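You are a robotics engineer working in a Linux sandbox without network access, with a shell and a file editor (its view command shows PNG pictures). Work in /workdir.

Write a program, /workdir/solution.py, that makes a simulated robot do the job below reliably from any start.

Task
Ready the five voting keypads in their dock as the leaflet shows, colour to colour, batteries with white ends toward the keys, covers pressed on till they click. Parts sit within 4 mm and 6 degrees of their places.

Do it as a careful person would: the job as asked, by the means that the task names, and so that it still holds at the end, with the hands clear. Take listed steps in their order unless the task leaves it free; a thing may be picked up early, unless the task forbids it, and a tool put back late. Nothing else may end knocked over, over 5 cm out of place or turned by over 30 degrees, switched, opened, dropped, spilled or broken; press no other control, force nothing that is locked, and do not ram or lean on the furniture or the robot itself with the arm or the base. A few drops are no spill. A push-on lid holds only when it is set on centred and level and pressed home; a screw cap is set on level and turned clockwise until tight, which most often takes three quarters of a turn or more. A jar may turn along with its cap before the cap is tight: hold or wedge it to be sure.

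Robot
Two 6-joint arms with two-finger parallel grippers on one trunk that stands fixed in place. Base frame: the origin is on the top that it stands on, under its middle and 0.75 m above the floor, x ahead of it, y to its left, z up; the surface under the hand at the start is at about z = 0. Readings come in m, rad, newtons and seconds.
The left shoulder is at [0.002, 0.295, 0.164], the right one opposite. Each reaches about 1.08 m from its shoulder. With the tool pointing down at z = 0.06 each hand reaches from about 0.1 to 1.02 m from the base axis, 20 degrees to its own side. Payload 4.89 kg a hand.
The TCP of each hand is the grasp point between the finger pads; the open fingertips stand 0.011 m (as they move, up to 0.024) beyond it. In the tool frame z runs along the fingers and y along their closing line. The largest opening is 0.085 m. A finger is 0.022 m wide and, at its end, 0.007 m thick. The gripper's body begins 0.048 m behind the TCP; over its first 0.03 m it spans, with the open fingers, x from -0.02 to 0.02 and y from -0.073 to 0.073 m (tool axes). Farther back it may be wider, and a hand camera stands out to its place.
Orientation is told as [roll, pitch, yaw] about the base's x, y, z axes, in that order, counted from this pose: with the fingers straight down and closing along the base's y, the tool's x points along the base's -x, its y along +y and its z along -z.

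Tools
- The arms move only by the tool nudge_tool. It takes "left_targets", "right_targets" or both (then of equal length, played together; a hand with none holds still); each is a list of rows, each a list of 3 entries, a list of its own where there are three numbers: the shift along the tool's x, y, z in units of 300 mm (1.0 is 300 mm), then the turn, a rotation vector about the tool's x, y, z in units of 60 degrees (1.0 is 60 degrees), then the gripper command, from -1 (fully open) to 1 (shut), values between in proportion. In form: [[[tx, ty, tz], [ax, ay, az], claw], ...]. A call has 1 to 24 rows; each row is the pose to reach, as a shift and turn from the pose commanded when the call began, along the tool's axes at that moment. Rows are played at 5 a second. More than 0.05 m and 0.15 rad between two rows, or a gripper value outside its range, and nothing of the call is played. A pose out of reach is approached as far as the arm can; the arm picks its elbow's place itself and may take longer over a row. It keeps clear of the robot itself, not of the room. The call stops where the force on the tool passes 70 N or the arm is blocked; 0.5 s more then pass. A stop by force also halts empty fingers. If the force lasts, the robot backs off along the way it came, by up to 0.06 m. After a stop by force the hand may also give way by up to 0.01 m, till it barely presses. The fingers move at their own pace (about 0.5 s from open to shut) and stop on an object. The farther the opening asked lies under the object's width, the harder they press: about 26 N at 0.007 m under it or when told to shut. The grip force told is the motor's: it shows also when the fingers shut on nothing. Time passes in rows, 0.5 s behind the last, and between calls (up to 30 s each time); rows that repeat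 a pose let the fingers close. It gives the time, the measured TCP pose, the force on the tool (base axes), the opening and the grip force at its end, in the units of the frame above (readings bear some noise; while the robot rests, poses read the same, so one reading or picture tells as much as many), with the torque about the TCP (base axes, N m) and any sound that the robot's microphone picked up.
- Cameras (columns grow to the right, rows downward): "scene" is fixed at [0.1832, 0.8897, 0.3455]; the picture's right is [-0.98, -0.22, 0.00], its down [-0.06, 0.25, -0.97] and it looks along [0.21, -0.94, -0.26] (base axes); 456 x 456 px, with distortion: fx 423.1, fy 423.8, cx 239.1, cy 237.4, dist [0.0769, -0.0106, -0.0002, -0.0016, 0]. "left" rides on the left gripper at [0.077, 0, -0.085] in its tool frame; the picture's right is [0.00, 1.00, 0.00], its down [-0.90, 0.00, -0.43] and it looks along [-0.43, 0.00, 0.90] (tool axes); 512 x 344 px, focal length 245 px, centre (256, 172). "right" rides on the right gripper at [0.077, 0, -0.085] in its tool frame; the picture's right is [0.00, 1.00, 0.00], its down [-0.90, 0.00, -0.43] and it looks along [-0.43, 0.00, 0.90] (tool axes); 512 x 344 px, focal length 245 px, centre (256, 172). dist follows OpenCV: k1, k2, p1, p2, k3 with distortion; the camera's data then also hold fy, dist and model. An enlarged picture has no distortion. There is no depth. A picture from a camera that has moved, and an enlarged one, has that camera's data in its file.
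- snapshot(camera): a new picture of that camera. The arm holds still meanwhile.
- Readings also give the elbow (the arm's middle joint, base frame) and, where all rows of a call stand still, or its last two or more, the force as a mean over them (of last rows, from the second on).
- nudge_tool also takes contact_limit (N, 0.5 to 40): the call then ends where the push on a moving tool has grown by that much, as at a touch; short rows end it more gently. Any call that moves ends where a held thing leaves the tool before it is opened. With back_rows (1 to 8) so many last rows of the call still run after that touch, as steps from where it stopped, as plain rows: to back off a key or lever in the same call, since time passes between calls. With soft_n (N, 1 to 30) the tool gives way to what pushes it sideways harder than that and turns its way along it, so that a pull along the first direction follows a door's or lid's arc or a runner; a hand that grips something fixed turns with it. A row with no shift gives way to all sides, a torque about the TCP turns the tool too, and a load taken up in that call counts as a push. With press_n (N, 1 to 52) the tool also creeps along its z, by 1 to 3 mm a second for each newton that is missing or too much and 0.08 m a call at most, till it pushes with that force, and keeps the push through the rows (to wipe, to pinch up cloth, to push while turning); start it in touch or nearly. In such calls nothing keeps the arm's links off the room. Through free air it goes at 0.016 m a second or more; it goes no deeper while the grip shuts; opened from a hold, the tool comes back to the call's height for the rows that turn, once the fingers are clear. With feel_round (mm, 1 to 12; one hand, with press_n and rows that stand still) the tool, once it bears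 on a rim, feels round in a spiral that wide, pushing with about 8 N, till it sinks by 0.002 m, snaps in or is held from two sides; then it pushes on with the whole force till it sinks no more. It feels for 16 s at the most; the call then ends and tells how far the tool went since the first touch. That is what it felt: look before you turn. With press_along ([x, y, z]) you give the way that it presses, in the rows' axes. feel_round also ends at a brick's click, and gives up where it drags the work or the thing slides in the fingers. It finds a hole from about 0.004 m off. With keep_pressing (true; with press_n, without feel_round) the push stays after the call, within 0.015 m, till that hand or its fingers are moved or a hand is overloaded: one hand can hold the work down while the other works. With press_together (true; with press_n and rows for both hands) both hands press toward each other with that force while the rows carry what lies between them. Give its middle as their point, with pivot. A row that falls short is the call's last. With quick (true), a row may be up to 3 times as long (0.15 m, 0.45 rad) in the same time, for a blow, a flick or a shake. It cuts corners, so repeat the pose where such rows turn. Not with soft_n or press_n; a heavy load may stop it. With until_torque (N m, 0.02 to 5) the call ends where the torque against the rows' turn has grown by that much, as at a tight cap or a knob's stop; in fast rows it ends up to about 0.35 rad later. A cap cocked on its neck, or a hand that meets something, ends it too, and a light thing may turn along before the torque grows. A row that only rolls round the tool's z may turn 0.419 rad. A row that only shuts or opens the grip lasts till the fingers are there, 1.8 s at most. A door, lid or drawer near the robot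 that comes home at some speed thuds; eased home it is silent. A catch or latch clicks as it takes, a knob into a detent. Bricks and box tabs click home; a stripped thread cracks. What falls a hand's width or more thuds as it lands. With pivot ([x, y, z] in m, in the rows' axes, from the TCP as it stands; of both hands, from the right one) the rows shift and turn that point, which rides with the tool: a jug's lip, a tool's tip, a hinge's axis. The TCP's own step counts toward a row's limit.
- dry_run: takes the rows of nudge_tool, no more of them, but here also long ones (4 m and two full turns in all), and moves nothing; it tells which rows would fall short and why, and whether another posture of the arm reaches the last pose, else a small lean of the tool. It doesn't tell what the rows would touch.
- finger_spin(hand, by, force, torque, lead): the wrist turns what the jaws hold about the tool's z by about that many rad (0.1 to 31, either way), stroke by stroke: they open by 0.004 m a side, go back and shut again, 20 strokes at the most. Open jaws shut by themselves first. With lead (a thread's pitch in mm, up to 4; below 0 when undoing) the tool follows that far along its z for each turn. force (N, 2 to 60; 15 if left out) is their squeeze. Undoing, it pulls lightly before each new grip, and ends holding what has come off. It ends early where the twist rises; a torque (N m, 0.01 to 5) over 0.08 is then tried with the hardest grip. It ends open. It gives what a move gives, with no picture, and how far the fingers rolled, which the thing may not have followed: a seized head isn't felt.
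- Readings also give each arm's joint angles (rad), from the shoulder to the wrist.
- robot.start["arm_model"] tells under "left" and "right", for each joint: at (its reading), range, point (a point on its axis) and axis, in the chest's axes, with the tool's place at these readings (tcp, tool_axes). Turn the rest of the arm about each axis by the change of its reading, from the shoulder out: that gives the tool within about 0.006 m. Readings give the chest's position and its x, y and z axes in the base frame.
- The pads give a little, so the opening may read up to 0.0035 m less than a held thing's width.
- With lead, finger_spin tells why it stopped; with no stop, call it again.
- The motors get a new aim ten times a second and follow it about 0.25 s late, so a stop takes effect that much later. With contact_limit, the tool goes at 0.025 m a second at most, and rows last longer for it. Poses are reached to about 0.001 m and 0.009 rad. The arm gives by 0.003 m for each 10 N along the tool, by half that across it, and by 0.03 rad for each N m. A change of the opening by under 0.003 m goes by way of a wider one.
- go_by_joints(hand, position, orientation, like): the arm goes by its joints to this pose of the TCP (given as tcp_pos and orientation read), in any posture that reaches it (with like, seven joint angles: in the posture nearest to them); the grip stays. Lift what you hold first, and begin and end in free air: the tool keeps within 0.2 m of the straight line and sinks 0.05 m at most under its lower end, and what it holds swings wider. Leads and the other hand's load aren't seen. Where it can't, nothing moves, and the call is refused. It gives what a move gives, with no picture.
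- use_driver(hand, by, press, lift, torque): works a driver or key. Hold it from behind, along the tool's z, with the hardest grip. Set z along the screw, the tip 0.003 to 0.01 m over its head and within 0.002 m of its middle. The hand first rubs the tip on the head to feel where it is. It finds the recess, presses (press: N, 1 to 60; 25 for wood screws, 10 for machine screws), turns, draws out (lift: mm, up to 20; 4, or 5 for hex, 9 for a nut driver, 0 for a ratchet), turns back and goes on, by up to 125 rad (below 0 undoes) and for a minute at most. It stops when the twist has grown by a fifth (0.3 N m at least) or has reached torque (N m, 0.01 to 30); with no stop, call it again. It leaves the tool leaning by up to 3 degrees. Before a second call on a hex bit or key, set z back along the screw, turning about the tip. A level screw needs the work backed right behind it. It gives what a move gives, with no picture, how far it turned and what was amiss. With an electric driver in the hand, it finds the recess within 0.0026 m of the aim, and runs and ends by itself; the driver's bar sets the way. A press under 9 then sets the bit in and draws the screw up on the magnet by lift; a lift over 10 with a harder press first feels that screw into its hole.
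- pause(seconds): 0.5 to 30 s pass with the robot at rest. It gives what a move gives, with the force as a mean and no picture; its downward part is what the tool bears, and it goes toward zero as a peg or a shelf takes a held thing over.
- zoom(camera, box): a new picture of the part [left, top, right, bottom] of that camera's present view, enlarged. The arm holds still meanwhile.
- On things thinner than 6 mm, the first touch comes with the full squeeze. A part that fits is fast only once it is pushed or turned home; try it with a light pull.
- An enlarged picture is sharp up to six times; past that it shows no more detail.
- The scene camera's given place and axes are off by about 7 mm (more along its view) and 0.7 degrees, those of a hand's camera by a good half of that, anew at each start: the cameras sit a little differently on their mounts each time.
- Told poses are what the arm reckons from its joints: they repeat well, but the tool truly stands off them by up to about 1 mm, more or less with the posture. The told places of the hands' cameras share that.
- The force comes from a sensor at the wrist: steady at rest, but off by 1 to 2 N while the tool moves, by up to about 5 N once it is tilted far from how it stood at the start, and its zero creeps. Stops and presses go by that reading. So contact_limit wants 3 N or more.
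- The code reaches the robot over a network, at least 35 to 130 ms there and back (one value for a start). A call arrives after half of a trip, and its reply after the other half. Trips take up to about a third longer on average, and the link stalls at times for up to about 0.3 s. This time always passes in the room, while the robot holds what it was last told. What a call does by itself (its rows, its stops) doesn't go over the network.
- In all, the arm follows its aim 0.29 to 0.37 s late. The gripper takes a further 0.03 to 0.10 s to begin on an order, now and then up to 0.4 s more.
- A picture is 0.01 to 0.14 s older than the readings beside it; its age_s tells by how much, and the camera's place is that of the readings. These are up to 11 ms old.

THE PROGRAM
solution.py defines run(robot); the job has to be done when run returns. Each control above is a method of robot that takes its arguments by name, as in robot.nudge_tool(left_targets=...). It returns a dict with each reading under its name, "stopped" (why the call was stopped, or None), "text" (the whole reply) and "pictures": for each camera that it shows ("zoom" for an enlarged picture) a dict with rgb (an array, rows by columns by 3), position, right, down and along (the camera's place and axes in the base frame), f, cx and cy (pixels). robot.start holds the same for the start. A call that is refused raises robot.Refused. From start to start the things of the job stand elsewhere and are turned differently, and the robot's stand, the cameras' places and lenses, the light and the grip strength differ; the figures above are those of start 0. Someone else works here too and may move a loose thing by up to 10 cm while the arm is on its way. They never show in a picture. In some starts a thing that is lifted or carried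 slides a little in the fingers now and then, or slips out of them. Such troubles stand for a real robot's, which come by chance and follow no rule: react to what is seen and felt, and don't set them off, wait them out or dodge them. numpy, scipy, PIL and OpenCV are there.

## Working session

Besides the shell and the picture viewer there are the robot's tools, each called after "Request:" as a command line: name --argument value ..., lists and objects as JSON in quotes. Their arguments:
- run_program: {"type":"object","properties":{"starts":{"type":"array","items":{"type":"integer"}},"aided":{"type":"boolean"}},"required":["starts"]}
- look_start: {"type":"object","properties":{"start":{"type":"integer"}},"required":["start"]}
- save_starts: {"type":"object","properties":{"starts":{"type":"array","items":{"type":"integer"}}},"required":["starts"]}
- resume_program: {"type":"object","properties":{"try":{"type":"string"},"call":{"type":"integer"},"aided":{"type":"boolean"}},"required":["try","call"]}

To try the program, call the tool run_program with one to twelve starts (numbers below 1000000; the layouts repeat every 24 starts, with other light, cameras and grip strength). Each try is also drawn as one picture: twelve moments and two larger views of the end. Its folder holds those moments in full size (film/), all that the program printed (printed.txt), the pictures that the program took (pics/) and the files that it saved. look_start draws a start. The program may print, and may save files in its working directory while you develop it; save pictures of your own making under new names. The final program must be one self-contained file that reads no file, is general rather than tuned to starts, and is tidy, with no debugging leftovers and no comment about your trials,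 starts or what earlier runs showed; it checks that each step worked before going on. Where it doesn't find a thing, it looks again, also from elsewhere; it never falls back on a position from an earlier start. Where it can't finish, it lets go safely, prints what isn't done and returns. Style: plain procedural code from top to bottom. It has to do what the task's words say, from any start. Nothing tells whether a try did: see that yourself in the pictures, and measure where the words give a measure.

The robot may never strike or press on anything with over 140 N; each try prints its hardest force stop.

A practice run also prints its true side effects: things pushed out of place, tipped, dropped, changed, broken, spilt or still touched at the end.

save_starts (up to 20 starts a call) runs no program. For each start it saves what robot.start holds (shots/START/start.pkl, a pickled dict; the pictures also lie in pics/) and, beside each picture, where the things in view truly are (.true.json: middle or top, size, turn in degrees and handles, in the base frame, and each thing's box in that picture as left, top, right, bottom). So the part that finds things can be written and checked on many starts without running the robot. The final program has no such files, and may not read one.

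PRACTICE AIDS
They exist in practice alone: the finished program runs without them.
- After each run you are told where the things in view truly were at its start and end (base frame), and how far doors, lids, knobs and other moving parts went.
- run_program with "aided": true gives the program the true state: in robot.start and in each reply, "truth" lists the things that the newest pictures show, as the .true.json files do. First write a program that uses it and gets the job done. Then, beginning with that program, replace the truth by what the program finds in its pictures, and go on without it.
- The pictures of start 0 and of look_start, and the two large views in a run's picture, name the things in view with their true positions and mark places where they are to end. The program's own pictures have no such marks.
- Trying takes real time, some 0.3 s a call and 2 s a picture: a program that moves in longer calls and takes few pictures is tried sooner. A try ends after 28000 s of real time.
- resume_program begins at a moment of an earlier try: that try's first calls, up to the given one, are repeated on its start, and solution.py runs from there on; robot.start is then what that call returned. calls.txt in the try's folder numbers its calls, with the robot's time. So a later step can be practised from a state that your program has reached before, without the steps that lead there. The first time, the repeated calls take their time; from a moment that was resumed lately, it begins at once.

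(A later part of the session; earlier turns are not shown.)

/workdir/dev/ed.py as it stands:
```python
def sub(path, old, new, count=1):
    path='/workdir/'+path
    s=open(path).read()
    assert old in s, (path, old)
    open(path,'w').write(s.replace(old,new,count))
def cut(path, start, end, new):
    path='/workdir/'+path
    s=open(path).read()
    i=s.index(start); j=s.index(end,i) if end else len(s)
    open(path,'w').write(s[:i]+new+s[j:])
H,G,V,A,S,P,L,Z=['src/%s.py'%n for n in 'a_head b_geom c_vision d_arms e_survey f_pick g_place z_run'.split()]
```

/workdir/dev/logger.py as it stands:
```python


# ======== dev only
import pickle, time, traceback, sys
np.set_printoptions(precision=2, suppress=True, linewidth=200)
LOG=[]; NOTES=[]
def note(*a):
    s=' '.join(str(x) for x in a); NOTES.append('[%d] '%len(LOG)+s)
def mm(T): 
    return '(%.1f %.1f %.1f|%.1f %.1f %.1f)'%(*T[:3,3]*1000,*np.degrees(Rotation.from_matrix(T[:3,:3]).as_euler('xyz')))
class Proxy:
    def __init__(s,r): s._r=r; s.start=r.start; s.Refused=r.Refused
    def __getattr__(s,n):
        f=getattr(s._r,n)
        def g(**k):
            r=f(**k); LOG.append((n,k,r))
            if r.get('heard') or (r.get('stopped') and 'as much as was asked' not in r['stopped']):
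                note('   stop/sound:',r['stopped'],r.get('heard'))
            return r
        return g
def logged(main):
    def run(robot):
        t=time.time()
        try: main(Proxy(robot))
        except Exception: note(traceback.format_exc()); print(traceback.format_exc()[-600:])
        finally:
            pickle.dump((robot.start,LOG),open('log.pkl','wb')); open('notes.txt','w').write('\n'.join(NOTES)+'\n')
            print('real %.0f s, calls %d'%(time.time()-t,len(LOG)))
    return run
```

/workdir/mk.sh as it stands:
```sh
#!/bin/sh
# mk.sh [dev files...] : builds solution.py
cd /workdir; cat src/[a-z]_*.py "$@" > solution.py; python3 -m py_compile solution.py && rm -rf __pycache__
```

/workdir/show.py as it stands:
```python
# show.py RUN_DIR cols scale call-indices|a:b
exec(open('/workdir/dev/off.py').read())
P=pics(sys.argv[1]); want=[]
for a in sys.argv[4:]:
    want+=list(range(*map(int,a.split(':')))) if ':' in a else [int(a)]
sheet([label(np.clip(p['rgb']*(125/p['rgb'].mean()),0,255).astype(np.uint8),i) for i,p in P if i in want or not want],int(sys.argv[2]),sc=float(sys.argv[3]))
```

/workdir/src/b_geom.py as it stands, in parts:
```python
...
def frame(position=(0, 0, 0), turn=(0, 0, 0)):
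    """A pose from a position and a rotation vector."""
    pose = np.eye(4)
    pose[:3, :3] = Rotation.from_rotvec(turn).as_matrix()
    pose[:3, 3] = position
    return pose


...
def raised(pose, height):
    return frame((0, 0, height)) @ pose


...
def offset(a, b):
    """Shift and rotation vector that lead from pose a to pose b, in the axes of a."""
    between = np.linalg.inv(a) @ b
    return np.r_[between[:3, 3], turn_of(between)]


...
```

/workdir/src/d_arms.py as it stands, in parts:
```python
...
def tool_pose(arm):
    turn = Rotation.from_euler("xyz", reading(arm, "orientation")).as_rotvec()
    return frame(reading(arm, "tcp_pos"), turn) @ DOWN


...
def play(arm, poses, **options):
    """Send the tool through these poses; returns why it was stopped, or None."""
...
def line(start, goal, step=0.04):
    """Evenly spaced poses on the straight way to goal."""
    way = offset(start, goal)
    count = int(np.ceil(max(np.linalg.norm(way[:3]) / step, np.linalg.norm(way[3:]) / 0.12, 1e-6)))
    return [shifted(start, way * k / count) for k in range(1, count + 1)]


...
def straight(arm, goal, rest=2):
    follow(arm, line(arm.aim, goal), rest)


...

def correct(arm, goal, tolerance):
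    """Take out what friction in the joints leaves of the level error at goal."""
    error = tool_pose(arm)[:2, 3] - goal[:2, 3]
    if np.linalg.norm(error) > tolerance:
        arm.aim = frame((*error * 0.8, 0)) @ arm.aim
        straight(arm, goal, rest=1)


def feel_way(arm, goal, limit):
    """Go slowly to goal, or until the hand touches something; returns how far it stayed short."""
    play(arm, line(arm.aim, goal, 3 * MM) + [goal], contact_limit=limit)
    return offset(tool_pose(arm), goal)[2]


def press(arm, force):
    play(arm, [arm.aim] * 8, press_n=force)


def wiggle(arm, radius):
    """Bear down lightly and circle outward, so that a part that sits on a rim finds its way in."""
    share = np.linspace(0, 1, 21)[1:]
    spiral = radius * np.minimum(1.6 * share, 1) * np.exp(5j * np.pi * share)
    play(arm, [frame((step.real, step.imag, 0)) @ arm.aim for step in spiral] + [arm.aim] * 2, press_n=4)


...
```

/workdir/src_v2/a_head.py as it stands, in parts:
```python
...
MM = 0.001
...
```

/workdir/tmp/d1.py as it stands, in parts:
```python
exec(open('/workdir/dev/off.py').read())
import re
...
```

```bash
cd /workdir; for p in "122 83" "123 225" "142 89" "136 327"; do set -- $p; echo == $1; grep -B5 -E "^\[$2\] PRINT" runs/020_start$1/notes.txt | cut -c1-200; done
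```

```text
== 122
[70]   inhand [ 0.13  0.02 -0.4   5.45 -6.06  2.69] q 0.99/1
[71]   dock [-0.06  0.01 -0.23  0.73 -1.43 -1.03] q 1.00/1
[73]    felt [ 0.05 -0.18 -5.06] [ 0.6 -0.2  1.1] tipz 21.4 touch 
[75] PICK yellow keypad -> ('yellow', 0) left cost 0.0 room 7.0 direct  (142.2 154.6 -0.0|0.0 -0.0 -4.6) grip (12.0 0.0 33.0|180.0 0.0 180.0) t=143
[80]    felt [ 0.1  -0.06  1.07] [0.6 0.3 1.1] tipz 15.0  
[83] PRINT Setback: the yellow keypad was not gripped.
== 123
[215]    felt [ 0.5  -0.55 -7.2 ] [ 0.1 -0.5  0.2] tipz 32.4 touch 
[216]    stop/sound: None snap
[216]    press 14 [ 0.18 -0.61  6.6 ] [-1.9 -0.6 13.7] tipz 25.8 snap
[217] PICK battery -> ('orange', 1) right cost 0.3 room 7.0 direct  (582.3 -37.9 -0.0|-0.0 -0.0 -160.6) grip (0.0 0.0 26.8|180.0 0.0 -0.0) t=345
[222]    felt [ 0.53 -0.36  0.24] [0.  0.3 0.3] tipz 3.1  
[225] PRINT Setback: the battery was not gripped.
== 142
[76]   inhand [-0.43 -0.13 -0.37  2.76 -5.65 -1.81] q 0.94/1
[77]   dock [-0.15 -0.03 -0.04  2.42 -2.34  0.32] q 0.99/1
[79]    felt [-0.19 -0.01 -4.56] [-0.3 -0.3  0.4] tipz 20.8 touch 
[81] PICK blue keypad -> ('blue', 0) left cost 0.0 room 7.0 direct  (335.2 416.6 7.8|0.0 -0.2 -89.2) grip (12.0 0.0 33.0|180.0 0.0 180.0) t=169
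[87]    felt [ -0.18   0.27 -10.8 ] [0.  0.2 0.8] tipz 34.1 touch 
[89] PRINT Setback: the blue keypad was not gripped.
== 136
[318]    felt [-0.62  0.33 -6.8 ] [0.1 0.2 0.1] tipz 32.0 touch 
[319]    stop/sound: None snap
[319]    press 14 [-0.2   0.39  5.1 ] [-2.6 -2.  13.1] tipz 26.9 snap
[320] PICK battery -> ('green', -1) right cost 0.0 room 7.0 direct  (457.9 -461.8 -0.0|-0.0 -0.0 -158.2) grip (0.0 0.0 26.8|180.0 0.0 180.0) t=527
[325]    felt [ 0.57 -0.06 -2.51] [-0.8  0.6  0.2] tipz 5.8  
[327] PRINT Setback: the battery was not gripped.
```

```bash
cd /workdir; cat > tmp/e1.py <<'EOF'
import sys; sys.path.insert(0,'/workdir/dev')
from ed import *
cut(A,'def correct(arm, goal, tolerance):','def press(arm, force):','''def correct(arm, goal, tolerance):
    """Take out what friction in the joints leaves of the level error over goal."""
    error = tool_pose(arm)[:2, 3] - goal[:2, 3]
    if np.linalg.norm(error) > tolerance:
        arm.aim = frame((*error * 0.8, 0)) @ arm.aim
        straight(arm, raised(goal, arm.aim[2, 3] - goal[2, 3]), rest=1)


def feel_way(arm, goal, limit):
    """Go slowly to goal, or until the hand touches something; returns how far it stayed short.

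    Where nothing but friction in the joints has kept it back, it is aimed that much farther.
    """
    target = goal
    for _ in range(2):
        touched = play(arm, line(arm.aim, target, 3 * MM) + [target], contact_limit=limit)
        short = offset(tool_pose(arm), goal)[2]
        if touched or short < 1.4 * MM:
            break
        target = goal @ frame((0, 0, short - 0.5 * MM))
    return short


''')
EOF
python3 tmp/e1.py; grep -n "correct(" src/*; grep -A25 -E "^\[2[67][0-9]\] PICK" runs/020_start136/notes.txt | cut -c1-160 | head -40
```

```text
src/d_arms.py:307:def correct(arm, goal, tolerance):
src/f_pick.py:86:    correct(arm, tool @ frame((0, 0, -grip.depth)), np.clip(plan.room / 3, 0.5 * MM, 1.2 * MM))
src/g_place.py:97:    correct(arm, brink, 0.7 * MM)
src/g_place.py:107:            correct(arm, goal, 0.7 * MM)
[260] PICK battery -> ('yellow', -1) right cost 1.2 room 7.0 direct  (396.7 -394.1 4.1|-0.0 -11.2 78.7) grip (0.0 0.0 26.8|180.0 0.0 180.0) t=433
[268]    felt [-1.09 -1.09 -0.86] [-1.5  0.7  0.7] tipz 8.1  
[270]   picked True [-0.45 -1.07  0.1  -0.87 28.25 -4.71] q 1.00/2 w 14.4
[272]   inhand [ -0.18   0.02   0.28   0.   -38.62  -0.33] q 0.97/1
[273]   keypad [-0.08 -0.24 -0.67  0.57 -0.84 -1.46] q 1.00/1
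[276]    felt [-0.29  0.65 -2.36] [-0.5  0.2  0.1] tipz 31.7  
[276]   NOT LOWERED
[279]   inhand [-0.27  0.    0.27  0.   14.48 -0.8 ] q 0.97/1
[280]   keypad [-0.32 -0.24 -0.45 -0.7  -1.23 -0.45] q 1.00/1
[282]    felt [-0.34 -0.05 -1.82] [-1.2  0.4  0.3] tipz 31.0  
[282]   NOT LOWERED
[285]   inhand [ 0.09  0.03 -0.1   0.   -5.31 -0.48] q 0.97/1
[286]   keypad [0.21 0.12 0.44 0.34 1.01 0.88] q 1.00/1
[289]    felt [ 0.19  0.4  -2.24] [-0.9  0.5  0.2] tipz 31.5  
[289]   NOT LOWERED
[290] PRINT Setback: the battery does not go in.
[293] REVIEW missing [] dock (340.2 70.5 0.6|0.2 0.2 -0.2)
[293] ASIDE
[297]    felt [-0.2   0.09 -6.14] [-0.9  0.7  0. ] tipz 3.0 touch 
[300]   aside at [225. 180.   0.]
[300] PICK battery -> ('yellow', -1) right cost 0.0 room 7.0 direct  (591.5 -426.6 -0.0|-0.0 -0.0 128.8) grip (0.0 0.0 26.8|180.0 0.0 180.0) t=495
[306]    felt [ 0.13  0.37 -0.27] [-0.5  0.3  0.1] tipz 3.6  
[308]   picked True [-1.53 -0.78  0.04 -0.    0.51 -1.95] q 1.00/2 w 14.4
[310]   inhand [ -0.32   0.05   0.03   0.   -10.48  -1.44] q 1.00/1
[311]   keypad [-0.11  0.2  -0.12 -0.4  -0.73 -0.32] q 1.00/1
[314]    felt [-0.18  0.26 -0.26] [-0.8  0.6  0.5] tipz 29.3  
```

```bash
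cd /workdir; ./mk.sh dev/logger.py dev/trace.py; du -sh runs; df -h /workdir | tail -1
```

```text
3.5G	runs
/dev/vda        252G  5.5G   76G   7% /
```

Request:
run_program --starts '[144,145,148,149,150,153,155,157,161,164,165,167]'

```text
start 144: the program ran to its end; ended at 884 s after 494 calls; force stops 0; side effects: none; picture: runs/021_start144/film.png
truly, at the start (base frame, m): keypad dock middle [0.445, 0.02, 0.009], turned 96.0 degrees; voting keypad middle [0.465, 0.318, 0.021], turned -88.0 degrees; voting keypad middle [0.252, 0.14, 0.013], turned -51.0 degrees; voting keypad middle [0.537, 0.32, 0.021], turned -88.0 degrees; voting keypad middle [0.321, 0.314, 0.021], turned -88.0 degrees; voting keypad middle [0.393, 0.316, 0.021], turned -88.0 degrees; battery middle [0.274, -0.115, 0.007], turned -72.0 degrees; battery middle [0.259, -0.4, 0.015], turned 177.0 degrees; battery cover middle [0.264, -0.325, 0.013], turned -161.0 degrees; battery middle [0.434, -0.364, 0.015], turned -87.0 degrees; battery middle [0.326, -0.377, 0.015], turned 100.0 degrees; battery cover middle [0.604, -0.509, 0.005], turned -54.0 degrees; battery middle [0.54, -0.232, 0.015], turned -90.0 degrees; battery middle [0.141, -0.013, 0.007], turned 129.0 degrees; battery cover middle [0.646, -0.388, 0.005], turned 10.0 degrees; battery middle [0.502, -0.309, 0.015], turned 61.0 degrees
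truly, at the end (base frame, m): keypad dock middle [0.446, 0.02, 0.009], turned 96.0 degrees; voting keypad middle [0.455, -0.128, 0.021], turned -174.0 degrees; voting keypad middle [0.447, -0.053, 0.021], turned -174.0 degrees; voting keypad middle [0.439, 0.02, 0.021], turned -173.0 degrees; voting keypad middle [0.431, 0.093, 0.021], turned -173.0 degrees; voting keypad middle [0.422, 0.167, 0.021], turned -173.0 degrees; battery middle [0.488, -0.115, 0.02], turned -173.0 degrees; battery cover middle [0.489, -0.124, 0.029], turned 6.0 degrees; battery cover middle [0.481, -0.049, 0.029], turned 6.0 degrees; battery middle [0.49, -0.134, 0.02], turned -173.0 degrees; battery cover middle [0.473, 0.023, 0.029], turned -173.0 degrees; battery cover middle [0.465, 0.097, 0.029], turned -174.0 degrees; battery middle [0.472, 0.033, 0.02], turned -174.0 degrees; battery cover middle [0.456, 0.171, 0.029], turned 7.0 degrees; battery board middle [0.408, -0.31, 0.006], turned -90.0 degrees; keypad leaflet middle [0.742, 0.113, 0.133], turned -90.0 degrees
Setback: the yellow keypad was not gripped.
Setback: the battery slipped out.
Setback: the battery was not gripped.
Setback: the battery slipped out.
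All five keypads are ready in their dock.
real 1402 s, calls 494

start 145: the program ran to its end; ended at 727 s after 511 calls; force stops 0; side effects: none; picture: runs/021_start145/film.png
truly, at the start (base frame, m): keypad dock middle [0.29, 0.12, 0.009], turned -90.0 degrees; voting keypad middle [0.435, 0.412, 0.021], turned -88.0 degrees; voting keypad middle [0.093, 0.243, 0.013], turned 5.0 degrees; voting keypad middle [0.507, 0.415, 0.021], turned -88.0 degrees; voting keypad middle [0.291, 0.408, 0.021], turned -88.0 degrees; voting keypad middle [0.439, 0.151, 0.013], turned -76.0 degrees; battery middle [0.155, -0.058, 0.007], turned -84.0 degrees; battery middle [0.388, -0.109, 0.015], turned 41.0 degrees; battery cover middle [0.275, -0.224, 0.013], turned -128.0 degrees; battery middle [0.555, -0.138, 0.011], turned 155.0 degrees; battery middle [0.105, -0.172, 0.007], turned -93.0 degrees; battery cover middle [0.503, -0.255, 0.013], turned -179.0 degrees; battery middle [0.249, -0.122, 0.015], turned -140.0 degrees; battery middle [0.451, -0.132, 0.015], turned -105.0 degrees; battery cover middle [0.327, -0.341, 0.011], turned 75.0 degrees; battery middle [0.323, -0.178, 0.015], turned -85.0 degrees
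truly, at the end (base frame, m): keypad dock middle [0.29, 0.12, 0.009], turned -90.0 degrees; voting keypad middle [0.297, 0.267, 0.021], turned 0.0 degrees; voting keypad middle [0.298, 0.194, 0.021], turned 0.0 degrees; voting keypad middle [0.298, 0.12, 0.021], turned 0.0 degrees; voting keypad middle [0.297, 0.046, 0.021], turned 0.0 degrees; voting keypad middle [0.298, -0.028, 0.021], turned 0.0 degrees; battery middle [0.263, 0.036, 0.02], turned 0.0 degrees; battery cover middle [0.264, 0.194, 0.029], turned 180.0 degrees; battery middle [0.264, 0.185, 0.02], turned 0.0 degrees; battery cover middle [0.264, 0.12, 0.029], turned 0.0 degrees; battery cover middle [0.263, 0.046, 0.029], turned 0.0 degrees; battery middle [0.264, -0.019, 0.02], turned 0.0 degrees; battery middle [0.263, 0.055, 0.02], turned 0.0 degrees; battery cover middle [0.264, -0.028, 0.029], turned 0.0 degrees; battery board middle [0.358, -0.21, 0.006], turned -90.0 degrees; keypad board middle [0.363, 0.41, 0.004], turned -88.0 degrees
Setback: the battery slipped out.
All five keypads are ready in their dock.
real 1140 s, calls 511

start 148: the program ran to its end; ended at 661 s after 433 calls; force stops 0; side effects: none; picture: runs/021_start148/film.png
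truly, at the start (base frame, m): keypad dock middle [0.34, 0.07, 0.009], turned -90.0 degrees; voting keypad middle [0.48, 0.365, 0.021], turned -90.0 degrees; voting keypad middle [0.164, 0.196, 0.013], turned 82.0 degrees; voting keypad middle [0.519, 0.21, 0.013], turned 23.0 degrees; voting keypad middle [0.336, 0.365, 0.021], turned -90.0 degrees; voting keypad middle [0.408, 0.365, 0.021], turned -90.0 degrees; battery middle [0.531, -0.448, 0.007], turned 34.0 degrees; battery middle [0.181, 0.091, 0.007], turned 180.0 degrees; battery cover middle [0.419, -0.465, 0.005], turned 176.0 degrees; battery middle [0.651, -0.3, 0.007], turned 55.0 degrees; battery middle [0.311, -0.299, 0.015], turned -81.0 degrees; battery cover middle [0.599, -0.215, 0.011], turned -67.0 degrees; battery middle [0.573, -0.305, 0.015], turned -39.0 degrees; battery middle [0.156, -0.037, 0.007], turned -14.0 degrees; battery cover middle [0.531, -0.084, 0.005], turned 28.0 degrees; battery middle [0.639, -0.381, 0.007], turned 50.0 degrees
truly, at the end (base frame, m): keypad dock middle [0.34, 0.07, 0.009], turned -90.0 degrees; voting keypad middle [0.348, 0.218, 0.021], turned 0.0 degrees; voting keypad middle [0.348, 0.144, 0.021], turned 0.0 degrees; voting keypad middle [0.347, 0.069, 0.021], turned 0.0 degrees; voting keypad middle [0.347, -0.005, 0.021], turned 0.0 degrees; voting keypad middle [0.348, -0.079, 0.021], turned 0.0 degrees; battery cover middle [0.314, 0.218, 0.029], turned 0.0 degrees; battery cover middle [0.314, 0.144, 0.029], turned -180.0 degrees; battery middle [0.314, 0.208, 0.02], turned 0.0 degrees; battery cover middle [0.313, 0.069, 0.029], turned 0.0 degrees; battery middle [0.314, 0.227, 0.02], turned 0.0 degrees; battery middle [0.313, 0.079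, 0.02], turned -1.0 degrees; battery cover middle [0.313, -0.005, 0.029], turned -180.0 degrees; battery cover middle [0.314, -0.079, 0.029], turned -180.0 degrees; keypad board middle [0.408, 0.365, 0.004], turned -90.0 degrees
All five keypads are ready in their dock.
real 1101 s, calls 433

start 149: the program ran to its end; ended at 788 s after 473 calls; force stops 0; side effects: none; picture: runs/021_start149/film.png
truly, at the start (base frame, m): keypad dock middle [0.34, 0.07, 0.009], turned -90.0 degrees; voting keypad middle [0.454, 0.369, 0.021], turned -84.0 degrees; voting keypad middle [0.254, 0.409, 0.021], turned -103.0 degrees; voting keypad middle [0.635, 0.358, 0.018], turned -24.0 degrees; voting keypad middle [0.173, 0.194, 0.013], turned -78.0 degrees; battery middle [0.532, -0.132, 0.007], turned -175.0 degrees; battery middle [0.652, -0.284, 0.007], turned -169.0 degrees; battery cover middle [0.403, -0.326, 0.013], turned -14.0 degrees; battery middle [0.319, -0.299, 0.015], turned 24.0 degrees; battery middle [0.524, 0.123, 0.007], turned -158.0 degrees; battery cover middle [0.315, -0.454, 0.005], turned -98.0 degrees; battery middle [0.492, -0.072, 0.007], turned 80.0 degrees; battery middle [0.39, -0.444, 0.007], turned 59.0 degrees; battery middle [0.641, -0.353, 0.007], turned 50.0 degrees; battery cover middle [0.188, -0.348, 0.005], turned -111.0 degrees; battery middle [0.518, 0.05, 0.007], turned -7.0 degrees
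truly, at the end (base frame, m): keypad dock middle [0.34, 0.07, 0.009], turned -90.0 degrees; voting keypad middle [0.348, 0.218, 0.021], turned 0.0 degrees; voting keypad middle [0.348, 0.144, 0.021], turned 0.0 degrees; voting keypad middle [0.347, 0.069, 0.021], turned 0.0 degrees; voting keypad middle [0.347, -0.004, 0.021], turned 0.0 degrees; voting keypad middle [0.348, -0.078, 0.021], turned 0.0 degrees; battery middle [0.314, -0.087, 0.02], turned 0.0 degrees; battery middle [0.313, 0.006, 0.02], turned 0.0 degrees; battery cover middle [0.314, 0.218, 0.029], turned 0.0 degrees; battery middle [0.313, -0.013, 0.02], turned 0.0 degrees; battery cover middle [0.314, 0.144, 0.029], turned -180.0 degrees; battery cover middle [0.313, 0.069, 0.029], turned 180.0 degrees; battery cover middle [0.313, -0.004, 0.029], turned 180.0 degrees; battery middle [0.313, 0.079, 0.02], turned 0.0 degrees; battery middle [0.314, -0.069, 0.02], turned 0.0 degrees; battery cover middle [0.314, -0.078, 0.029], turned -180.0 degrees
Setback: the battery slipped out.
Setback: the red cover was not gripped.
All five keypads are ready in their dock.
real 1232 s, calls 473

start 150: the program ran to its end; ended at 780 s after 468 calls; force stops 0; side effects: none; picture: runs/021_start150/film.png
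truly, at the start (base frame, m): keypad dock middle [0.339, 0.118, 0.009], turned -95.0 degrees; voting keypad middle [0.48, 0.415, 0.021], turned -90.0 degrees; voting keypad middle [0.233, 0.484, 0.021], turned -57.0 degrees; voting keypad middle [0.552, 0.415, 0.021], turned -90.0 degrees; voting keypad middle [0.336, 0.415, 0.021], turned -90.0 degrees; voting keypad middle [0.408, 0.415, 0.021], turned -90.0 degrees; battery middle [0.15, 0.166, 0.007], turned 155.0 degrees; battery middle [0.514, -0.052, 0.007], turned -175.0 degrees; battery cover middle [0.145, -0.171, 0.005], turned -145.0 degrees; battery middle [0.498, 0.148, 0.007], turned -98.0 degrees; battery middle [0.524, -0.239, 0.015], turned 4.0 degrees; battery cover middle [0.496, -0.008, 0.005], turned 74.0 degrees; battery middle [0.582, -0.026, 0.007], turned 173.0 degrees; battery middle [0.517, -0.344, 0.012], turned 115.0 degrees; battery cover middle [0.393, -0.405, 0.005], turned 175.0 degrees; battery middle [0.259, -0.281, 0.015], turned -63.0 degrees
truly, at the end (base frame, m): keypad dock middle [0.339, 0.118, 0.009], turned -95.0 degrees; voting keypad middle [0.359, 0.265, 0.021], turned -5.0 degrees; voting keypad middle [0.353, 0.191, 0.021], turned -5.0 degrees; voting keypad middle [0.347, 0.117, 0.021], turned -5.0 degrees; voting keypad middle [0.341, 0.044, 0.021], turned -5.0 degrees; voting keypad middle [0.335, -0.03, 0.021], turned -5.0 degrees; battery middle [0.3, -0.037, 0.02], turned -4.0 degrees; battery cover middle [0.325, 0.267, 0.029], turned 175.0 degrees; battery middle [0.326, 0.277, 0.02], turned -4.0 degrees; battery cover middle [0.319, 0.194, 0.029], turned -5.0 degrees; battery middle [0.302, -0.018, 0.02], turned -4.0 degrees; battery cover middle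 [0.313, 0.12, 0.029], turned -5.0 degrees; battery cover middle [0.307, 0.047, 0.029], turned -5.0 degrees; battery cover middle [0.301, -0.027, 0.029], turned -5.0 degrees; battery board middle [0.408, -0.21, 0.006], turned -90.0 degrees
All five keypads are ready in their dock.
real 1239 s, calls 468

start 153: the program ran to its end; ended at 755 s after 473 calls; force stops 0; side effects: none; picture: runs/021_start153/film.png
truly, at the start (base frame, m): keypad dock middle [0.329, 0.061, 0.009], turned -92.0 degrees; voting keypad middle [0.477, 0.366, 0.021], turned -92.0 degrees; voting keypad middle [0.193, 0.354, 0.018], turned -59.0 degrees; voting keypad middle [0.552, 0.33, 0.021], turned 94.0 degrees; voting keypad middle [0.333, 0.37, 0.021], turned -92.0 degrees; voting keypad middle [0.405, 0.368, 0.021], turned -92.0 degrees; battery middle [0.53, -0.071, 0.007], turned -177.0 degrees; battery middle [0.651, -0.327, 0.007], turned 80.0 degrees; battery cover middle [0.339, -0.396, 0.01], turned -19.0 degrees; battery middle [0.466, 0.116, 0.007], turned 33.0 degrees; battery middle [0.449, -0.069, 0.007], turned 101.0 degrees; battery cover middle [0.607, -0.222, 0.011], turned 154.0 degrees; battery middle [0.576, -0.349, 0.015], turned 84.0 degrees; battery middle [0.162, -0.353, 0.007], turned -51.0 degrees; battery cover middle [0.253, -0.233, 0.013], turned 81.0 degrees; battery middle [0.236, -0.167, 0.015], turned -152.0 degrees
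truly, at the end (base frame, m): keypad dock middle [0.329, 0.061, 0.009], turned -92.0 degrees; voting keypad middle [0.343, 0.21, 0.021], turned -2.0 degrees; voting keypad middle [0.34, 0.135, 0.021], turned -2.0 degrees; voting keypad middle [0.336, 0.061, 0.021], turned -2.0 degrees; voting keypad middle [0.333, -0.013, 0.021], turned -2.0 degrees; voting keypad middle [0.33, -0.087, 0.021], turned -2.0 degrees; battery middle [0.306, 0.146, 0.02], turned -3.0 degrees; battery middle [0.309, 0.22, 0.02], turned -3.0 degrees; battery cover middle [0.309, 0.211, 0.029], turned 178.0 degrees; battery middle [0.297, -0.076, 0.02], turned -2.0 degrees; battery cover middle [0.306, 0.137, 0.029], turned -2.0 degrees; battery cover middle [0.302, 0.062, 0.029], turned -3.0 degrees; battery middle [0.298, -0.021, 0.02], turned -2.0 degrees; battery cover middle [0.299, -0.011, 0.029], turned 178.0 degrees; battery middle [0.308, 0.202, 0.02], turned -3.0 degrees; battery middle [0.305, 0.127, 0.02], turned -2.0 degrees
All five keypads are ready in their dock.
real 1171 s, calls 473

start 155: the program ran to its end; ended at 785 s after 530 calls; force stops 0; side effects: none; picture: runs/021_start155/film.png
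truly, at the start (base frame, m): keypad dock middle [0.285, 0.022, 0.009], turned -90.0 degrees; voting keypad middle [0.496, 0.295, 0.021], turned 71.0 degrees; voting keypad middle [0.067, 0.133, 0.013], turned 122.0 degrees; voting keypad middle [0.473, 0.157, 0.013], turned -175.0 degrees; voting keypad middle [0.294, 0.318, 0.021], turned -89.0 degrees; voting keypad middle [0.366, 0.319, 0.021], turned -89.0 degrees; battery middle [0.158, 0.04, 0.007], turned -64.0 degrees; battery middle [0.116, -0.07, 0.007], turned 102.0 degrees; battery middle [0.431, -0.059, 0.007], turned 54.0 degrees; battery middle [0.548, -0.317, 0.012], turned 168.0 degrees; battery cover middle [0.602, -0.397, 0.005], turned 4.0 degrees; battery middle [0.398, -0.244, 0.015], turned 77.0 degrees; battery middle [0.117, -0.181, 0.007], turned 16.0 degrees; battery cover middle [0.528, -0.508, 0.005], turned 134.0 degrees; battery middle [0.43, -0.147, 0.007], turned -149.0 degrees; battery cover middle [0.178, -0.252, 0.013], turned -93.0 degrees
truly, at the end (base frame, m): keypad dock middle [0.285, 0.022, 0.009], turned -90.0 degrees; voting keypad middle [0.292, 0.17, 0.021], turned 0.0 degrees; voting keypad middle [0.292, 0.096, 0.021], turned 0.0 degrees; voting keypad middle [0.292, 0.022, 0.021], turned 0.0 degrees; voting keypad middle [0.292, -0.052, 0.021], turned 0.0 degrees; voting keypad middle [0.292, -0.126, 0.021], turned 0.0 degrees; battery cover middle [0.258, 0.17, 0.029], turned -180.0 degrees; battery middle [0.258, -0.043, 0.02], turned 0.0 degrees; battery cover middle [0.258, 0.096, 0.029], turned 0.0 degrees; battery middle [0.258, 0.087, 0.02], turned -1.0 degrees; battery cover middle [0.258, 0.022, 0.029], turned 0.0 degrees; battery middle [0.258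, 0.032, 0.02], turned -1.0 degrees; battery cover middle [0.258, -0.053, 0.029], turned -180.0 degrees; battery middle [0.258, -0.116, 0.02], turned 0.0 degrees; battery middle [0.258, -0.062, 0.02], turned 0.0 degrees; battery cover middle [0.258, -0.126, 0.029], turned 0.0 degrees
Setback: the battery was not gripped.
Setback: the battery slipped out.
Setback: the right arm was held up.
All five keypads are ready in their dock.
real 1258 s, calls 530

start 157: the program ran to its end; ended at 800 s after 502 calls; force stops 0; side effects: none; picture: runs/021_start157/film.png
truly, at the start (base frame, m): keypad dock middle [0.35, 0.075, 0.009], turned -89.0 degrees; voting keypad middle [0.561, 0.337, 0.021], turned -95.0 degrees; voting keypad middle [0.223, 0.412, 0.02], turned 80.0 degrees; voting keypad middle [0.522, 0.15, 0.013], turned -105.0 degrees; voting keypad middle [0.159, 0.205, 0.013], turned 61.0 degrees; voting keypad middle [0.361, 0.351, 0.021], turned -142.0 degrees; battery middle [0.579, -0.008, 0.007], turned -172.0 degrees; battery middle [0.381, -0.215, 0.015], turned 103.0 degrees; battery cover middle [0.227, -0.404, 0.005], turned 164.0 degrees; battery middle [0.22, -0.293, 0.013], turned -170.0 degrees; battery middle [0.584, -0.166, 0.015], turned 77.0 degrees; battery cover middle [0.57, -0.297, 0.013], turned 96.0 degrees; battery middle [0.538, -0.09, 0.007], turned -106.0 degrees; battery middle [0.2, -0.197, 0.007], turned 123.0 degrees; battery cover middle [0.408, -0.334, 0.013], turned -90.0 degrees; battery middle [0.487, -0.185, 0.015], turned 140.0 degrees
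truly, at the end (base frame, m): keypad dock middle [0.35, 0.075, 0.009], turned -89.0 degrees; voting keypad middle [0.355, 0.223, 0.021], turned 1.0 degrees; voting keypad middle [0.356, 0.149, 0.021], turned 1.0 degrees; voting keypad middle [0.358, 0.075, 0.021], turned 1.0 degrees; voting keypad middle [0.359, 0.001, 0.021], turned 1.0 degrees; voting keypad middle [0.36, -0.073, 0.021], turned 1.0 degrees; battery middle [0.325, 0.01, 0.02], turned 1.0 degrees; battery middle [0.321, 0.213, 0.02], turned 1.0 degrees; battery cover middle [0.321, 0.222, 0.029], turned 1.0 degrees; battery cover middle [0.322, 0.149, 0.029], turned 1.0 degrees; battery cover middle [0.324, 0.074, 0.029], turned -179.0 degrees; battery middle [0.322, 0.139, 0.02], turned 1.0 degrees; battery middle [0.321, 0.232, 0.02], turned 1.0 degrees; battery cover middle [0.325, 0.001, 0.029], turned 1.0 degrees; battery cover middle [0.326, -0.073, 0.029], turned -179.0 degrees; keypad board middle [0.408, 0.365, 0.004], turned -90.0 degrees
All five keypads are ready in their dock.
real 1298 s, calls 502

start 161: the program ran to its end; ended at 787 s after 473 calls; force stops 0; side effects: none; picture: runs/021_start161/film.png
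truly, at the start (base frame, m): keypad dock middle [0.34, -0.03, 0.009], turned -90.0 degrees; voting keypad middle [0.472, 0.271, 0.021], turned -89.0 degrees; voting keypad middle [0.182, 0.238, 0.018], turned -4.0 degrees; voting keypad middle [0.591, 0.241, 0.02], turned -4.0 degrees; voting keypad middle [0.328, 0.269, 0.021], turned -89.0 degrees; voting keypad middle [0.53, 0.113, 0.013], turned -171.0 degrees; battery middle [0.138, -0.296, 0.007], turned 171.0 degrees; battery middle [0.488, -0.006, 0.007], turned 68.0 degrees; battery cover middle [0.264, -0.317, 0.013], turned 88.0 degrees; battery middle [0.326, -0.527, 0.007], turned -178.0 degrees; battery middle [0.155, 0.013, 0.007], turned 133.0 degrees; battery cover middle [0.63, -0.517, 0.005], turned -166.0 degrees; battery middle [0.628, -0.318, 0.007], turned -114.0 degrees; battery middle [0.188, -0.176, 0.007], turned 124.0 degrees; battery cover middle [0.408, -0.434, 0.013], turned -90.0 degrees; battery middle [0.452, -0.285, 0.015], turned -10.0 degrees
truly, at the end (base frame, m): keypad dock middle [0.34, -0.03, 0.009], turned -90.0 degrees; voting keypad middle [0.348, 0.117, 0.021], turned 0.0 degrees; voting keypad middle [0.348, 0.044, 0.021], turned 0.0 degrees; voting keypad middle [0.348, -0.03, 0.021], turned 0.0 degrees; voting keypad middle [0.347, -0.105, 0.021], turned 0.0 degrees; voting keypad middle [0.348, -0.178, 0.021], turned 0.0 degrees; battery middle [0.314, 0.054, 0.02], turned 0.0 degrees; battery cover middle [0.314, 0.117, 0.029], turned 0.0 degrees; battery cover middle [0.314, 0.044, 0.029], turned 180.0 degrees; battery cover middle [0.314, -0.03, 0.029], turned 180.0 degrees; battery middle [0.314, 0.035, 0.02], turned 0.0 degrees; battery middle [0.313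, -0.095, 0.02], turned 0.0 degrees; battery cover middle [0.313, -0.105, 0.029], turned 0.0 degrees; battery middle [0.313, -0.114, 0.02], turned 0.0 degrees; battery cover middle [0.314, -0.178, 0.029], turned 0.0 degrees; battery board middle [0.408, -0.36, 0.006], turned -90.0 degrees
All five keypads are ready in their dock.
real 1214 s, calls 473

start 164: the program ran to its end; ended at 794 s after 507 calls; force stops 0; side effects: none; picture: runs/021_start164/film.png
truly, at the start (base frame, m): keypad dock middle [0.34, 0.07, 0.009], turned -90.0 degrees; voting keypad middle [0.515, 0.184, 0.013], turned -55.0 degrees; voting keypad middle [0.222, 0.431, 0.02], turned -162.0 degrees; voting keypad middle [0.489, 0.321, 0.021], turned 8.0 degrees; voting keypad middle [0.336, 0.365, 0.021], turned -90.0 degrees; voting keypad middle [0.152, 0.21, 0.013], turned 131.0 degrees; battery middle [0.31, -0.334, 0.015], turned 90.0 degrees; battery middle [0.362, -0.348, 0.015], turned -167.0 degrees; battery cover middle [0.145, -0.14, 0.005], turned 9.0 degrees; battery middle [0.564, -0.179, 0.015], turned -157.0 degrees; battery middle [0.432, -0.473, 0.007], turned 112.0 degrees; battery cover middle [0.508, -0.326, 0.013], turned -162.0 degrees; battery middle [0.476, -0.088, 0.007], turned 127.0 degrees; battery middle [0.499, -0.174, 0.015], turned 16.0 degrees; battery cover middle [0.649, -0.187, 0.005], turned 162.0 degrees; battery middle [0.656, -0.325, 0.007], turned 28.0 degrees
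truly, at the end (base frame, m): keypad dock middle [0.34, 0.07, 0.009], turned -90.0 degrees; voting keypad middle [0.348, 0.218, 0.021], turned 0.0 degrees; voting keypad middle [0.347, 0.144, 0.021], turned 0.0 degrees; voting keypad middle [0.348, 0.07, 0.021], turned 0.0 degrees; voting keypad middle [0.348, -0.004, 0.021], turned 0.0 degrees; voting keypad middle [0.348, -0.078, 0.021], turned 0.0 degrees; battery middle [0.314, -0.014, 0.02], turned 0.0 degrees; battery cover middle [0.314, 0.218, 0.029], turned 0.0 degrees; battery cover middle [0.313, 0.144, 0.029], turned -179.0 degrees; battery middle [0.314, 0.134, 0.02], turned 0.0 degrees; battery cover middle [0.314, 0.07, 0.029], turned 0.0 degrees; battery middle [0.314, 0.005, 0.02], turned 0.0 degrees; battery cover middle [0.314, -0.004, 0.029], turned 180.0 degrees; battery middle [0.313, 0.153, 0.02], turned 0.0 degrees; battery cover middle [0.314, -0.078, 0.029], turned 0.0 degrees; battery board middle [0.408, -0.26, 0.006], turned -90.0 degrees
Setback: the yellow keypad was not gripped.
Setback: the battery slipped out.
Setback: the right arm was held up.
All five keypads are ready in their dock.
real 1259 s, calls 507

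start 165: the program ran to its end; ended at 768 s after 477 calls; force stops 0; side effects: none; picture: runs/021_start165/film.png
truly, at the start (base frame, m): keypad dock middle [0.306, 0.056, 0.009], turned -179.0 degrees; voting keypad middle [0.479, 0.264, 0.021], turned -93.0 degrees; voting keypad middle [0.22, 0.314, 0.021], turned -4.0 degrees; voting keypad middle [0.553, 0.205, 0.021], turned 79.0 degrees; voting keypad middle [0.335, 0.271, 0.021], turned -93.0 degrees; voting keypad middle [0.407, 0.267, 0.021], turned -93.0 degrees; battery middle [0.366, -0.142, 0.007], turned -164.0 degrees; battery middle [0.401, -0.178, 0.007], turned 177.0 degrees; battery middle [0.193, -0.147, 0.007], turned 147.0 degrees; battery middle [0.507, -0.078, 0.007], turned 37.0 degrees; battery cover middle [0.65, -0.276, 0.005], turned 69.0 degrees; battery middle [0.596, -0.417, 0.007], turned 97.0 degrees; battery middle [0.528, -0.178, 0.007], turned 154.0 degrees; battery cover middle [0.085, -0.271, 0.005], turned 42.0 degrees; battery middle [0.286, -0.274, 0.015], turned -151.0 degrees; battery cover middle [0.49, -0.599, 0.005], turned 84.0 degrees
truly, at the end (base frame, m): keypad dock middle [0.306, 0.056, 0.009], turned -179.0 degrees; voting keypad middle [0.454, 0.05, 0.021], turned -89.0 degrees; voting keypad middle [0.38, 0.049, 0.021], turned -89.0 degrees; voting keypad middle [0.306, 0.049, 0.021], turned -89.0 degrees; voting keypad middle [0.232, 0.049, 0.021], turned -89.0 degrees; voting keypad middle [0.158, 0.047, 0.021], turned -89.0 degrees; battery middle [0.444, 0.084, 0.02], turned -89.0 degrees; battery middle [0.463, 0.084, 0.02], turned -89.0 degrees; battery cover middle [0.454, 0.084, 0.029], turned -89.0 degrees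; battery cover middle [0.38, 0.083, 0.029], turned -89.0 degrees; battery cover middle [0.305, 0.083, 0.029], turned -90.0 degrees; battery cover middle [0.232, 0.083, 0.029], turned -89.0 degrees; battery cover middle [0.158, 0.081, 0.029], turned 91.0 degrees; keypad board middle [0.407, 0.267, 0.004], turned -93.0 degrees; keypad leaflet middle [0.734, -0.002, 0.133], turned -85.0 degrees
All five keypads are ready in their dock.
real 1314 s, calls 477

start 167: the program ran to its end; ended at 1058 s after 650 calls; force stops 0; side effects: none; picture: runs/021_start167/film.png
truly, at the start (base frame, m): keypad dock middle [0.401, 0.057, 0.009], turned 178.0 degrees; voting keypad middle [0.188, 0.253, 0.013], turned 112.0 degrees; voting keypad middle [0.241, 0.425, 0.021], turned -74.0 degrees; voting keypad middle [0.508, 0.332, 0.021], turned -123.0 degrees; voting keypad middle [0.336, 0.365, 0.021], turned -90.0 degrees; voting keypad middle [0.408, 0.365, 0.021], turned -90.0 degrees; battery middle [0.37, -0.35, 0.015], turned 114.0 degrees; battery middle [0.165, -0.02, 0.007], turned -79.0 degrees; battery cover middle [0.635, -0.281, 0.005], turned 7.0 degrees; battery middle [0.477, -0.184, 0.015], turned -178.0 degrees; battery middle [0.596, -0.087, 0.007], turned -80.0 degrees; battery cover middle [0.446, -0.462, 0.005], turned -12.0 degrees; battery middle [0.279, -0.341, 0.015], turned 9.0 degrees; battery middle [0.187, -0.183, 0.007], turned 69.0 degrees; battery cover middle [0.585, -0.185, 0.013], turned 6.0 degrees; battery middle [0.232, -0.429, 0.007], turned -123.0 degrees
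truly, at the end (base frame, m): keypad dock middle [0.401, 0.057, 0.009], turned 178.0 degrees; voting keypad middle [0.548, 0.046, 0.021], turned -92.0 degrees; voting keypad middle [0.475, 0.048, 0.021], turned -92.0 degrees; voting keypad middle [0.401, 0.049, 0.021], turned -92.0 degrees; voting keypad middle [0.327, 0.051, 0.021], turned -91.0 degrees; voting keypad middle [0.253, 0.053, 0.021], turned -92.0 degrees; battery middle [0.559, 0.08, 0.02], turned -92.0 degrees; battery cover middle [0.549, 0.08, 0.029], turned -92.0 degrees; battery middle [0.466, 0.082, 0.02], turned -92.0 degrees; battery cover middle [0.476, 0.082, 0.029], turned 88.0 degrees; battery middle [0.337, 0.085, 0.02], turned -91.0 degrees; battery cover middle [0.402, 0.083, 0.029], turned -91.0 degrees; battery cover middle [0.328, 0.085, 0.029], turned 89.0 degrees; battery middle [0.485, 0.082, 0.02], turned -92.0 degrees; battery middle [0.412, 0.083, 0.02], turned -92.0 degrees; battery cover middle [0.254, 0.087, 0.029], turned -92.0 degrees
Setback: the left camera could not be set by the dock.
Setback: the left camera could not be set by the dock.
All five keypads are ready in their dock.
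real 1503 s, calls 650
```

```bash
cd /workdir; head -80 runs/021_start167/notes.txt | cut -c1-180; cat dev/show.py
```

```text
[8] LEAFLET [0.762, 0.059, 0.03, 0.106, 0.197, 0.0, 0.025] 12
[29] CAL right [ 2.38  0.2  -2.51 -0.99 -2.39  1.98] (400.6 56.4 -1.3|-0.1 0.1 -91.7)
[102] PRINT Setback: the left camera could not be set by the dock.
[111] LEAFLET [0.758, 0.049, 0.017, 0.107, 0.212, 0.0, 0.025] 12
[132] CAL right [-0.13  0.85  0.06  2.64 -0.47  1.53] (400.6 56.4 -1.0|-0.2 0.1 -91.8)
[205] PRINT Setback: the left camera could not be set by the dock.
[214] LEAFLET [0.76, 0.048, 0.014, 0.106, 0.21, 0.0, 0.025] 12
[235] CAL right [-0.02 -0.21  0.19 -0.52  0.91 -1.69] (400.6 56.4 -1.3|-0.2 0.2 -91.7)
[255] CAL left [-2.38  4.93  8.53 -6.37 -1.97  0.81] (401.1 56.6 -0.8|-0.1 0.3 -91.4)
[264] STOCK missing [] dock (401.1 56.6 -0.8|-0.1 0.3 -91.4)
[264] PICK green keypad -> ('green', 0) left cost 0.0 room 7.0 direct  (508.0 332.6 7.3|0.0 -0.0 -122.8) grip (12.0 0.0 33.0|180.0 0.0 180.0) t=445
[269]    felt [-0.34  0.22  0.53] [-0.3  0.1  0.2] tipz 22.7  
[271]   picked True [ 0.3   0.3   0.61 -0.15  0.55 -2.91] q 0.96/2 w 50.1
[273]   inhand [-0.34 -0.25 -0.25 -6.96 -3.29 -0.58] q 0.89/1
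[274]   dock [ 0.05  0.21 -0.   -0.25 -1.35 -0.3 ] q 0.98/1
[277]    felt [ -0.09   0.4  -13.7 ] [-0.5  0.5  1.1] tipz 28.8 touch 
[278]    WIGGLE 0.0015 [ 0.36 -0.29  9.  ] [-0.3  0.9  3. ] tipz 19.8 
[280] PICK blue keypad -> ('blue', 0) left cost 0.0 room 7.0 direct  (335.8 365.6 8.3|-0.0 -0.0 -89.8) grip (12.0 0.0 33.0|180.0 0.0 180.0) t=488
[285]    felt [-0.27 -0.23  1.45] [-0.1  0.2  0.6] tipz 21.5  
[288]   picked True [ 0.32  0.15 -0.42  0.71  3.44 -0.38] q 0.99/2 w 50.1
[290]   inhand [-0.2  -0.09 -0.17 -1.97 -7.01 -2.  ] q 0.98/1
[291]   dock [-0.32  0.09  0.36 -0.4  -2.3   0.88] q 0.99/1
[293]    felt [ -0.39  -0.16 -12.43] [-0.7  0.4 -0.9] tipz 27.0 touch 
[294]    WIGGLE 0.0015 [0.24 0.01 8.5 ] [-1.3  0.   3.5] tipz 18.5 
[296] PICK orange keypad -> ('orange', 0) left cost 0.0 room 7.0 direct  (407.8 365.6 7.9|-0.1 0.0 -89.7) grip (12.0 0.0 33.0|180.0 0.0 180.0) t=511
[300]    felt [ 0.33 -0.45  1.65] [ 0.  -0.3  0.5] tipz 21.6  
[302]   picked True [ 0.33  0.22  0.19  1.54  1.33 -2.17] q 0.95/2 w 50.1
[305]   inhand [ 0.02 -0.13 -0.59 -2.54 -5.95 -0.94] q 0.94/1
[306]   dock [ 0.15 -0.62 -0.02 -0.06 -0.01  1.47] q 0.68/2
[308]    felt [  0.02   0.09 -12.59] [-0.3  0.2 -0.7] tipz 27.5 touch 
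[309]    WIGGLE 0.0015 [ 0.52 -0.24  8.6 ] [-0.4  0.6  3.3] tipz 18.9 
[312] PICK red keypad -> ('red', 0) right cost 1.2 room 7.0 direct  (188.5 253.0 1.0|0.0 -0.1 112.1) grip (12.0 0.0 33.0|180.0 0.0 180.0) t=534
[323]    felt [-0.07 -0.35  0.05] [0.1 0.5 0.6] tipz 14.6  
[326]   picked True [-0.79  0.67 -1.49  0.79  1.   -4.83] q 0.97/2 w 50.1
[330]   inhand [-0.02 -0.15 -0.28  0.34 -3.2  -2.55] q 0.94/1
[331]   dock [-0.23 -0.09 -0.78 -0.34  0.07 -7.12] q 0.99/1
[333]    felt [-0.16 -0.05 -5.37] [0.  0.9 1.7] tipz 20.3 touch 
[335] PICK yellow keypad -> ('yellow', 0) right cost 0.0 room 7.0 direct  (241.0 425.7 8.2|0.3 0.1 -73.9) grip (12.0 0.0 33.0|180.0 0.0 180.0) t=580
[340]    felt [0.14 0.6  0.27] [-0.3  0.5  0.5] tipz 22.7  
[343]   picked True [ 0.69 -0.16 -0.3  -3.77 -0.13 -4.44] q 0.95/2 w 50.1
[346]   inhand [  0.16  -0.27  -0.54 -10.43  -6.14  -1.3 ] q 0.94/1
[347]   dock [ 0.46 -0.2   0.37  0.35  0.24 -0.69] q 0.99/1
[349]    felt [-0.15  0.16 -4.83] [0.2 1.2 1.2] tipz 20.4 touch 
[351] PICK battery -> ('red', 1) right cost 0.0 room 7.0 direct  (165.5 -18.0 -0.0|-0.0 -0.0 -79.5) grip (0.0 0.0 26.8|180.0 0.0 180.0) t=600
[357]    felt [-1.63 -1.12  0.03] [0.4 0.7 0.8] tipz 3.2  
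[360]   picked True [ 1.03 -0.93 -0.06  0.    1.15 10.73] q 1.00/2 w 14.4
[363]   inhand [ 0.08 -0.3  -0.23 -0.   -7.91 -1.15] q 1.00/1
[364]   keypad [-0.99  0.03  0.89  3.66  1.6  -3.73] q 0.93/1
[367]    felt [0.1  0.27 0.74] [0.4 1.  0. ] tipz 28.3  
[371]    felt [ 0.08  0.63 -6.5 ] [0.1 1.  0.1] tipz 31.7 touch 
[372]    stop/sound: None snap
[372]    press 14 [-0.    0.31  5.5 ] [ 0.6 -0.5 12.6] tipz 26.2 snap
[373] PICK battery -> ('yellow', 1) right cost 0.0 room 7.0 direct  (482.5 -89.6 -0.0|0.0 -0.0 -119.0) grip (0.0 0.0 26.8|180.0 0.0 180.0) t=627
[377]    felt [ 0.2  -0.96  0.18] [0.4 0.7 0. ] tipz 3.1  
[379]   picked True [ 0.04 -0.46 -0.02  0.    0.69  5.83] q 1.00/2 w 14.4
[381]   inhand [ 0.08 -0.31 -0.02  0.   -1.61  2.2 ] q 1.00/1
[382]   keypad [ 0.14  0.12  1.05  2.24  2.46 -3.19] q 0.95/1
[384]    felt [ 0.57 -0.33 -0.13] [0.1 0.9 0.7] tipz 29.1  
[388]    felt [ 0.13 -0.04 -7.1 ] [-0.2  0.6  0.3] tipz 32.3 touch 
[389]    stop/sound: None snap
[389]    press 14 [0.6  0.99 6.2 ] [ 0.6 -1.2 14. ] tipz 26.1 snap
[390] PICK battery -> ('green', 1) right cost 0.0 room 7.0 direct  (335.7 -87.1 -0.0|0.0 -0.0 -122.3) grip (0.0 0.0 26.8|180.0 0.0 180.0) t=650
[394]    felt [ 0.24 -0.48  0.34] [0.4 1.2 0.9] tipz 2.9  
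[396]   picked True [  0.64   0.03  -0.05  -0.01   0.52 -22.54] q 1.00/2 w 14.4
[398]   inhand [-0.32 -0.3   0.15  0.   15.71  3.88] q 0.96/1
[399]   keypad [0.29 0.63 0.49 0.95 0.42 1.67] q 0.92/1
[401]    felt [ 0.06 -0.22 -0.24] [0.6 0.6 0.4] tipz 29.3  
[405]    felt [ 0.69  0.07 -6.5 ] [-0.3  0.5  0.6] tipz 31.7 touch 
[406]    stop/sound: None snap
[406]    press 14 [-0.08  0.8   5.4 ] [ 0.1  0.9 13.4] tipz 26.3 snap
[407] PICK battery -> ('blue', 1) right cost 0.0 room 7.0 direct  (185.8 -182.9 -0.0|-0.0 -0.0 70.5) grip (0.0 0.0 26.8|180.0 0.0 180.0) t=674
[415]    felt [-0.1  -0.05  0.64] [0.  1.1 0.5] tipz 2.6  
[418]   picked True [ -1.09  -0.9   -0.05   0.     0.32 -30.81] q 1.00/2 w 14.1
[423]   inhand [ 0.19 -0.26 -0.32 -0.    1.11 -4.18] q 0.93/1
[424]   keypad [0.28 0.42 0.49 2.03 1.08 5.33] q 0.93/1
[427]    felt [0.59 0.35 0.62] [0.4 0.6 0.6] tipz 28.3  
[431]    felt [ 0.61  0.87 -6.8 ] [0.7 1.  0.4] tipz 32.0 touch 
[432]    stop/sound: None snap
[432]    press 14 [0.2  0.08 6.  ] [-0.1 -0.1 12.3] tipz 26.0 snap
[433] PICK battery -> ('orange', 1) right cost 0.0 room 7.0 direct  (535.5 -416.0 -0.0|0.0 0.0 -41.9) grip (0.0 0.0 26.8|180.0 0.0 180.0) t=708cat: dev/show.py: No such file or directory
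```

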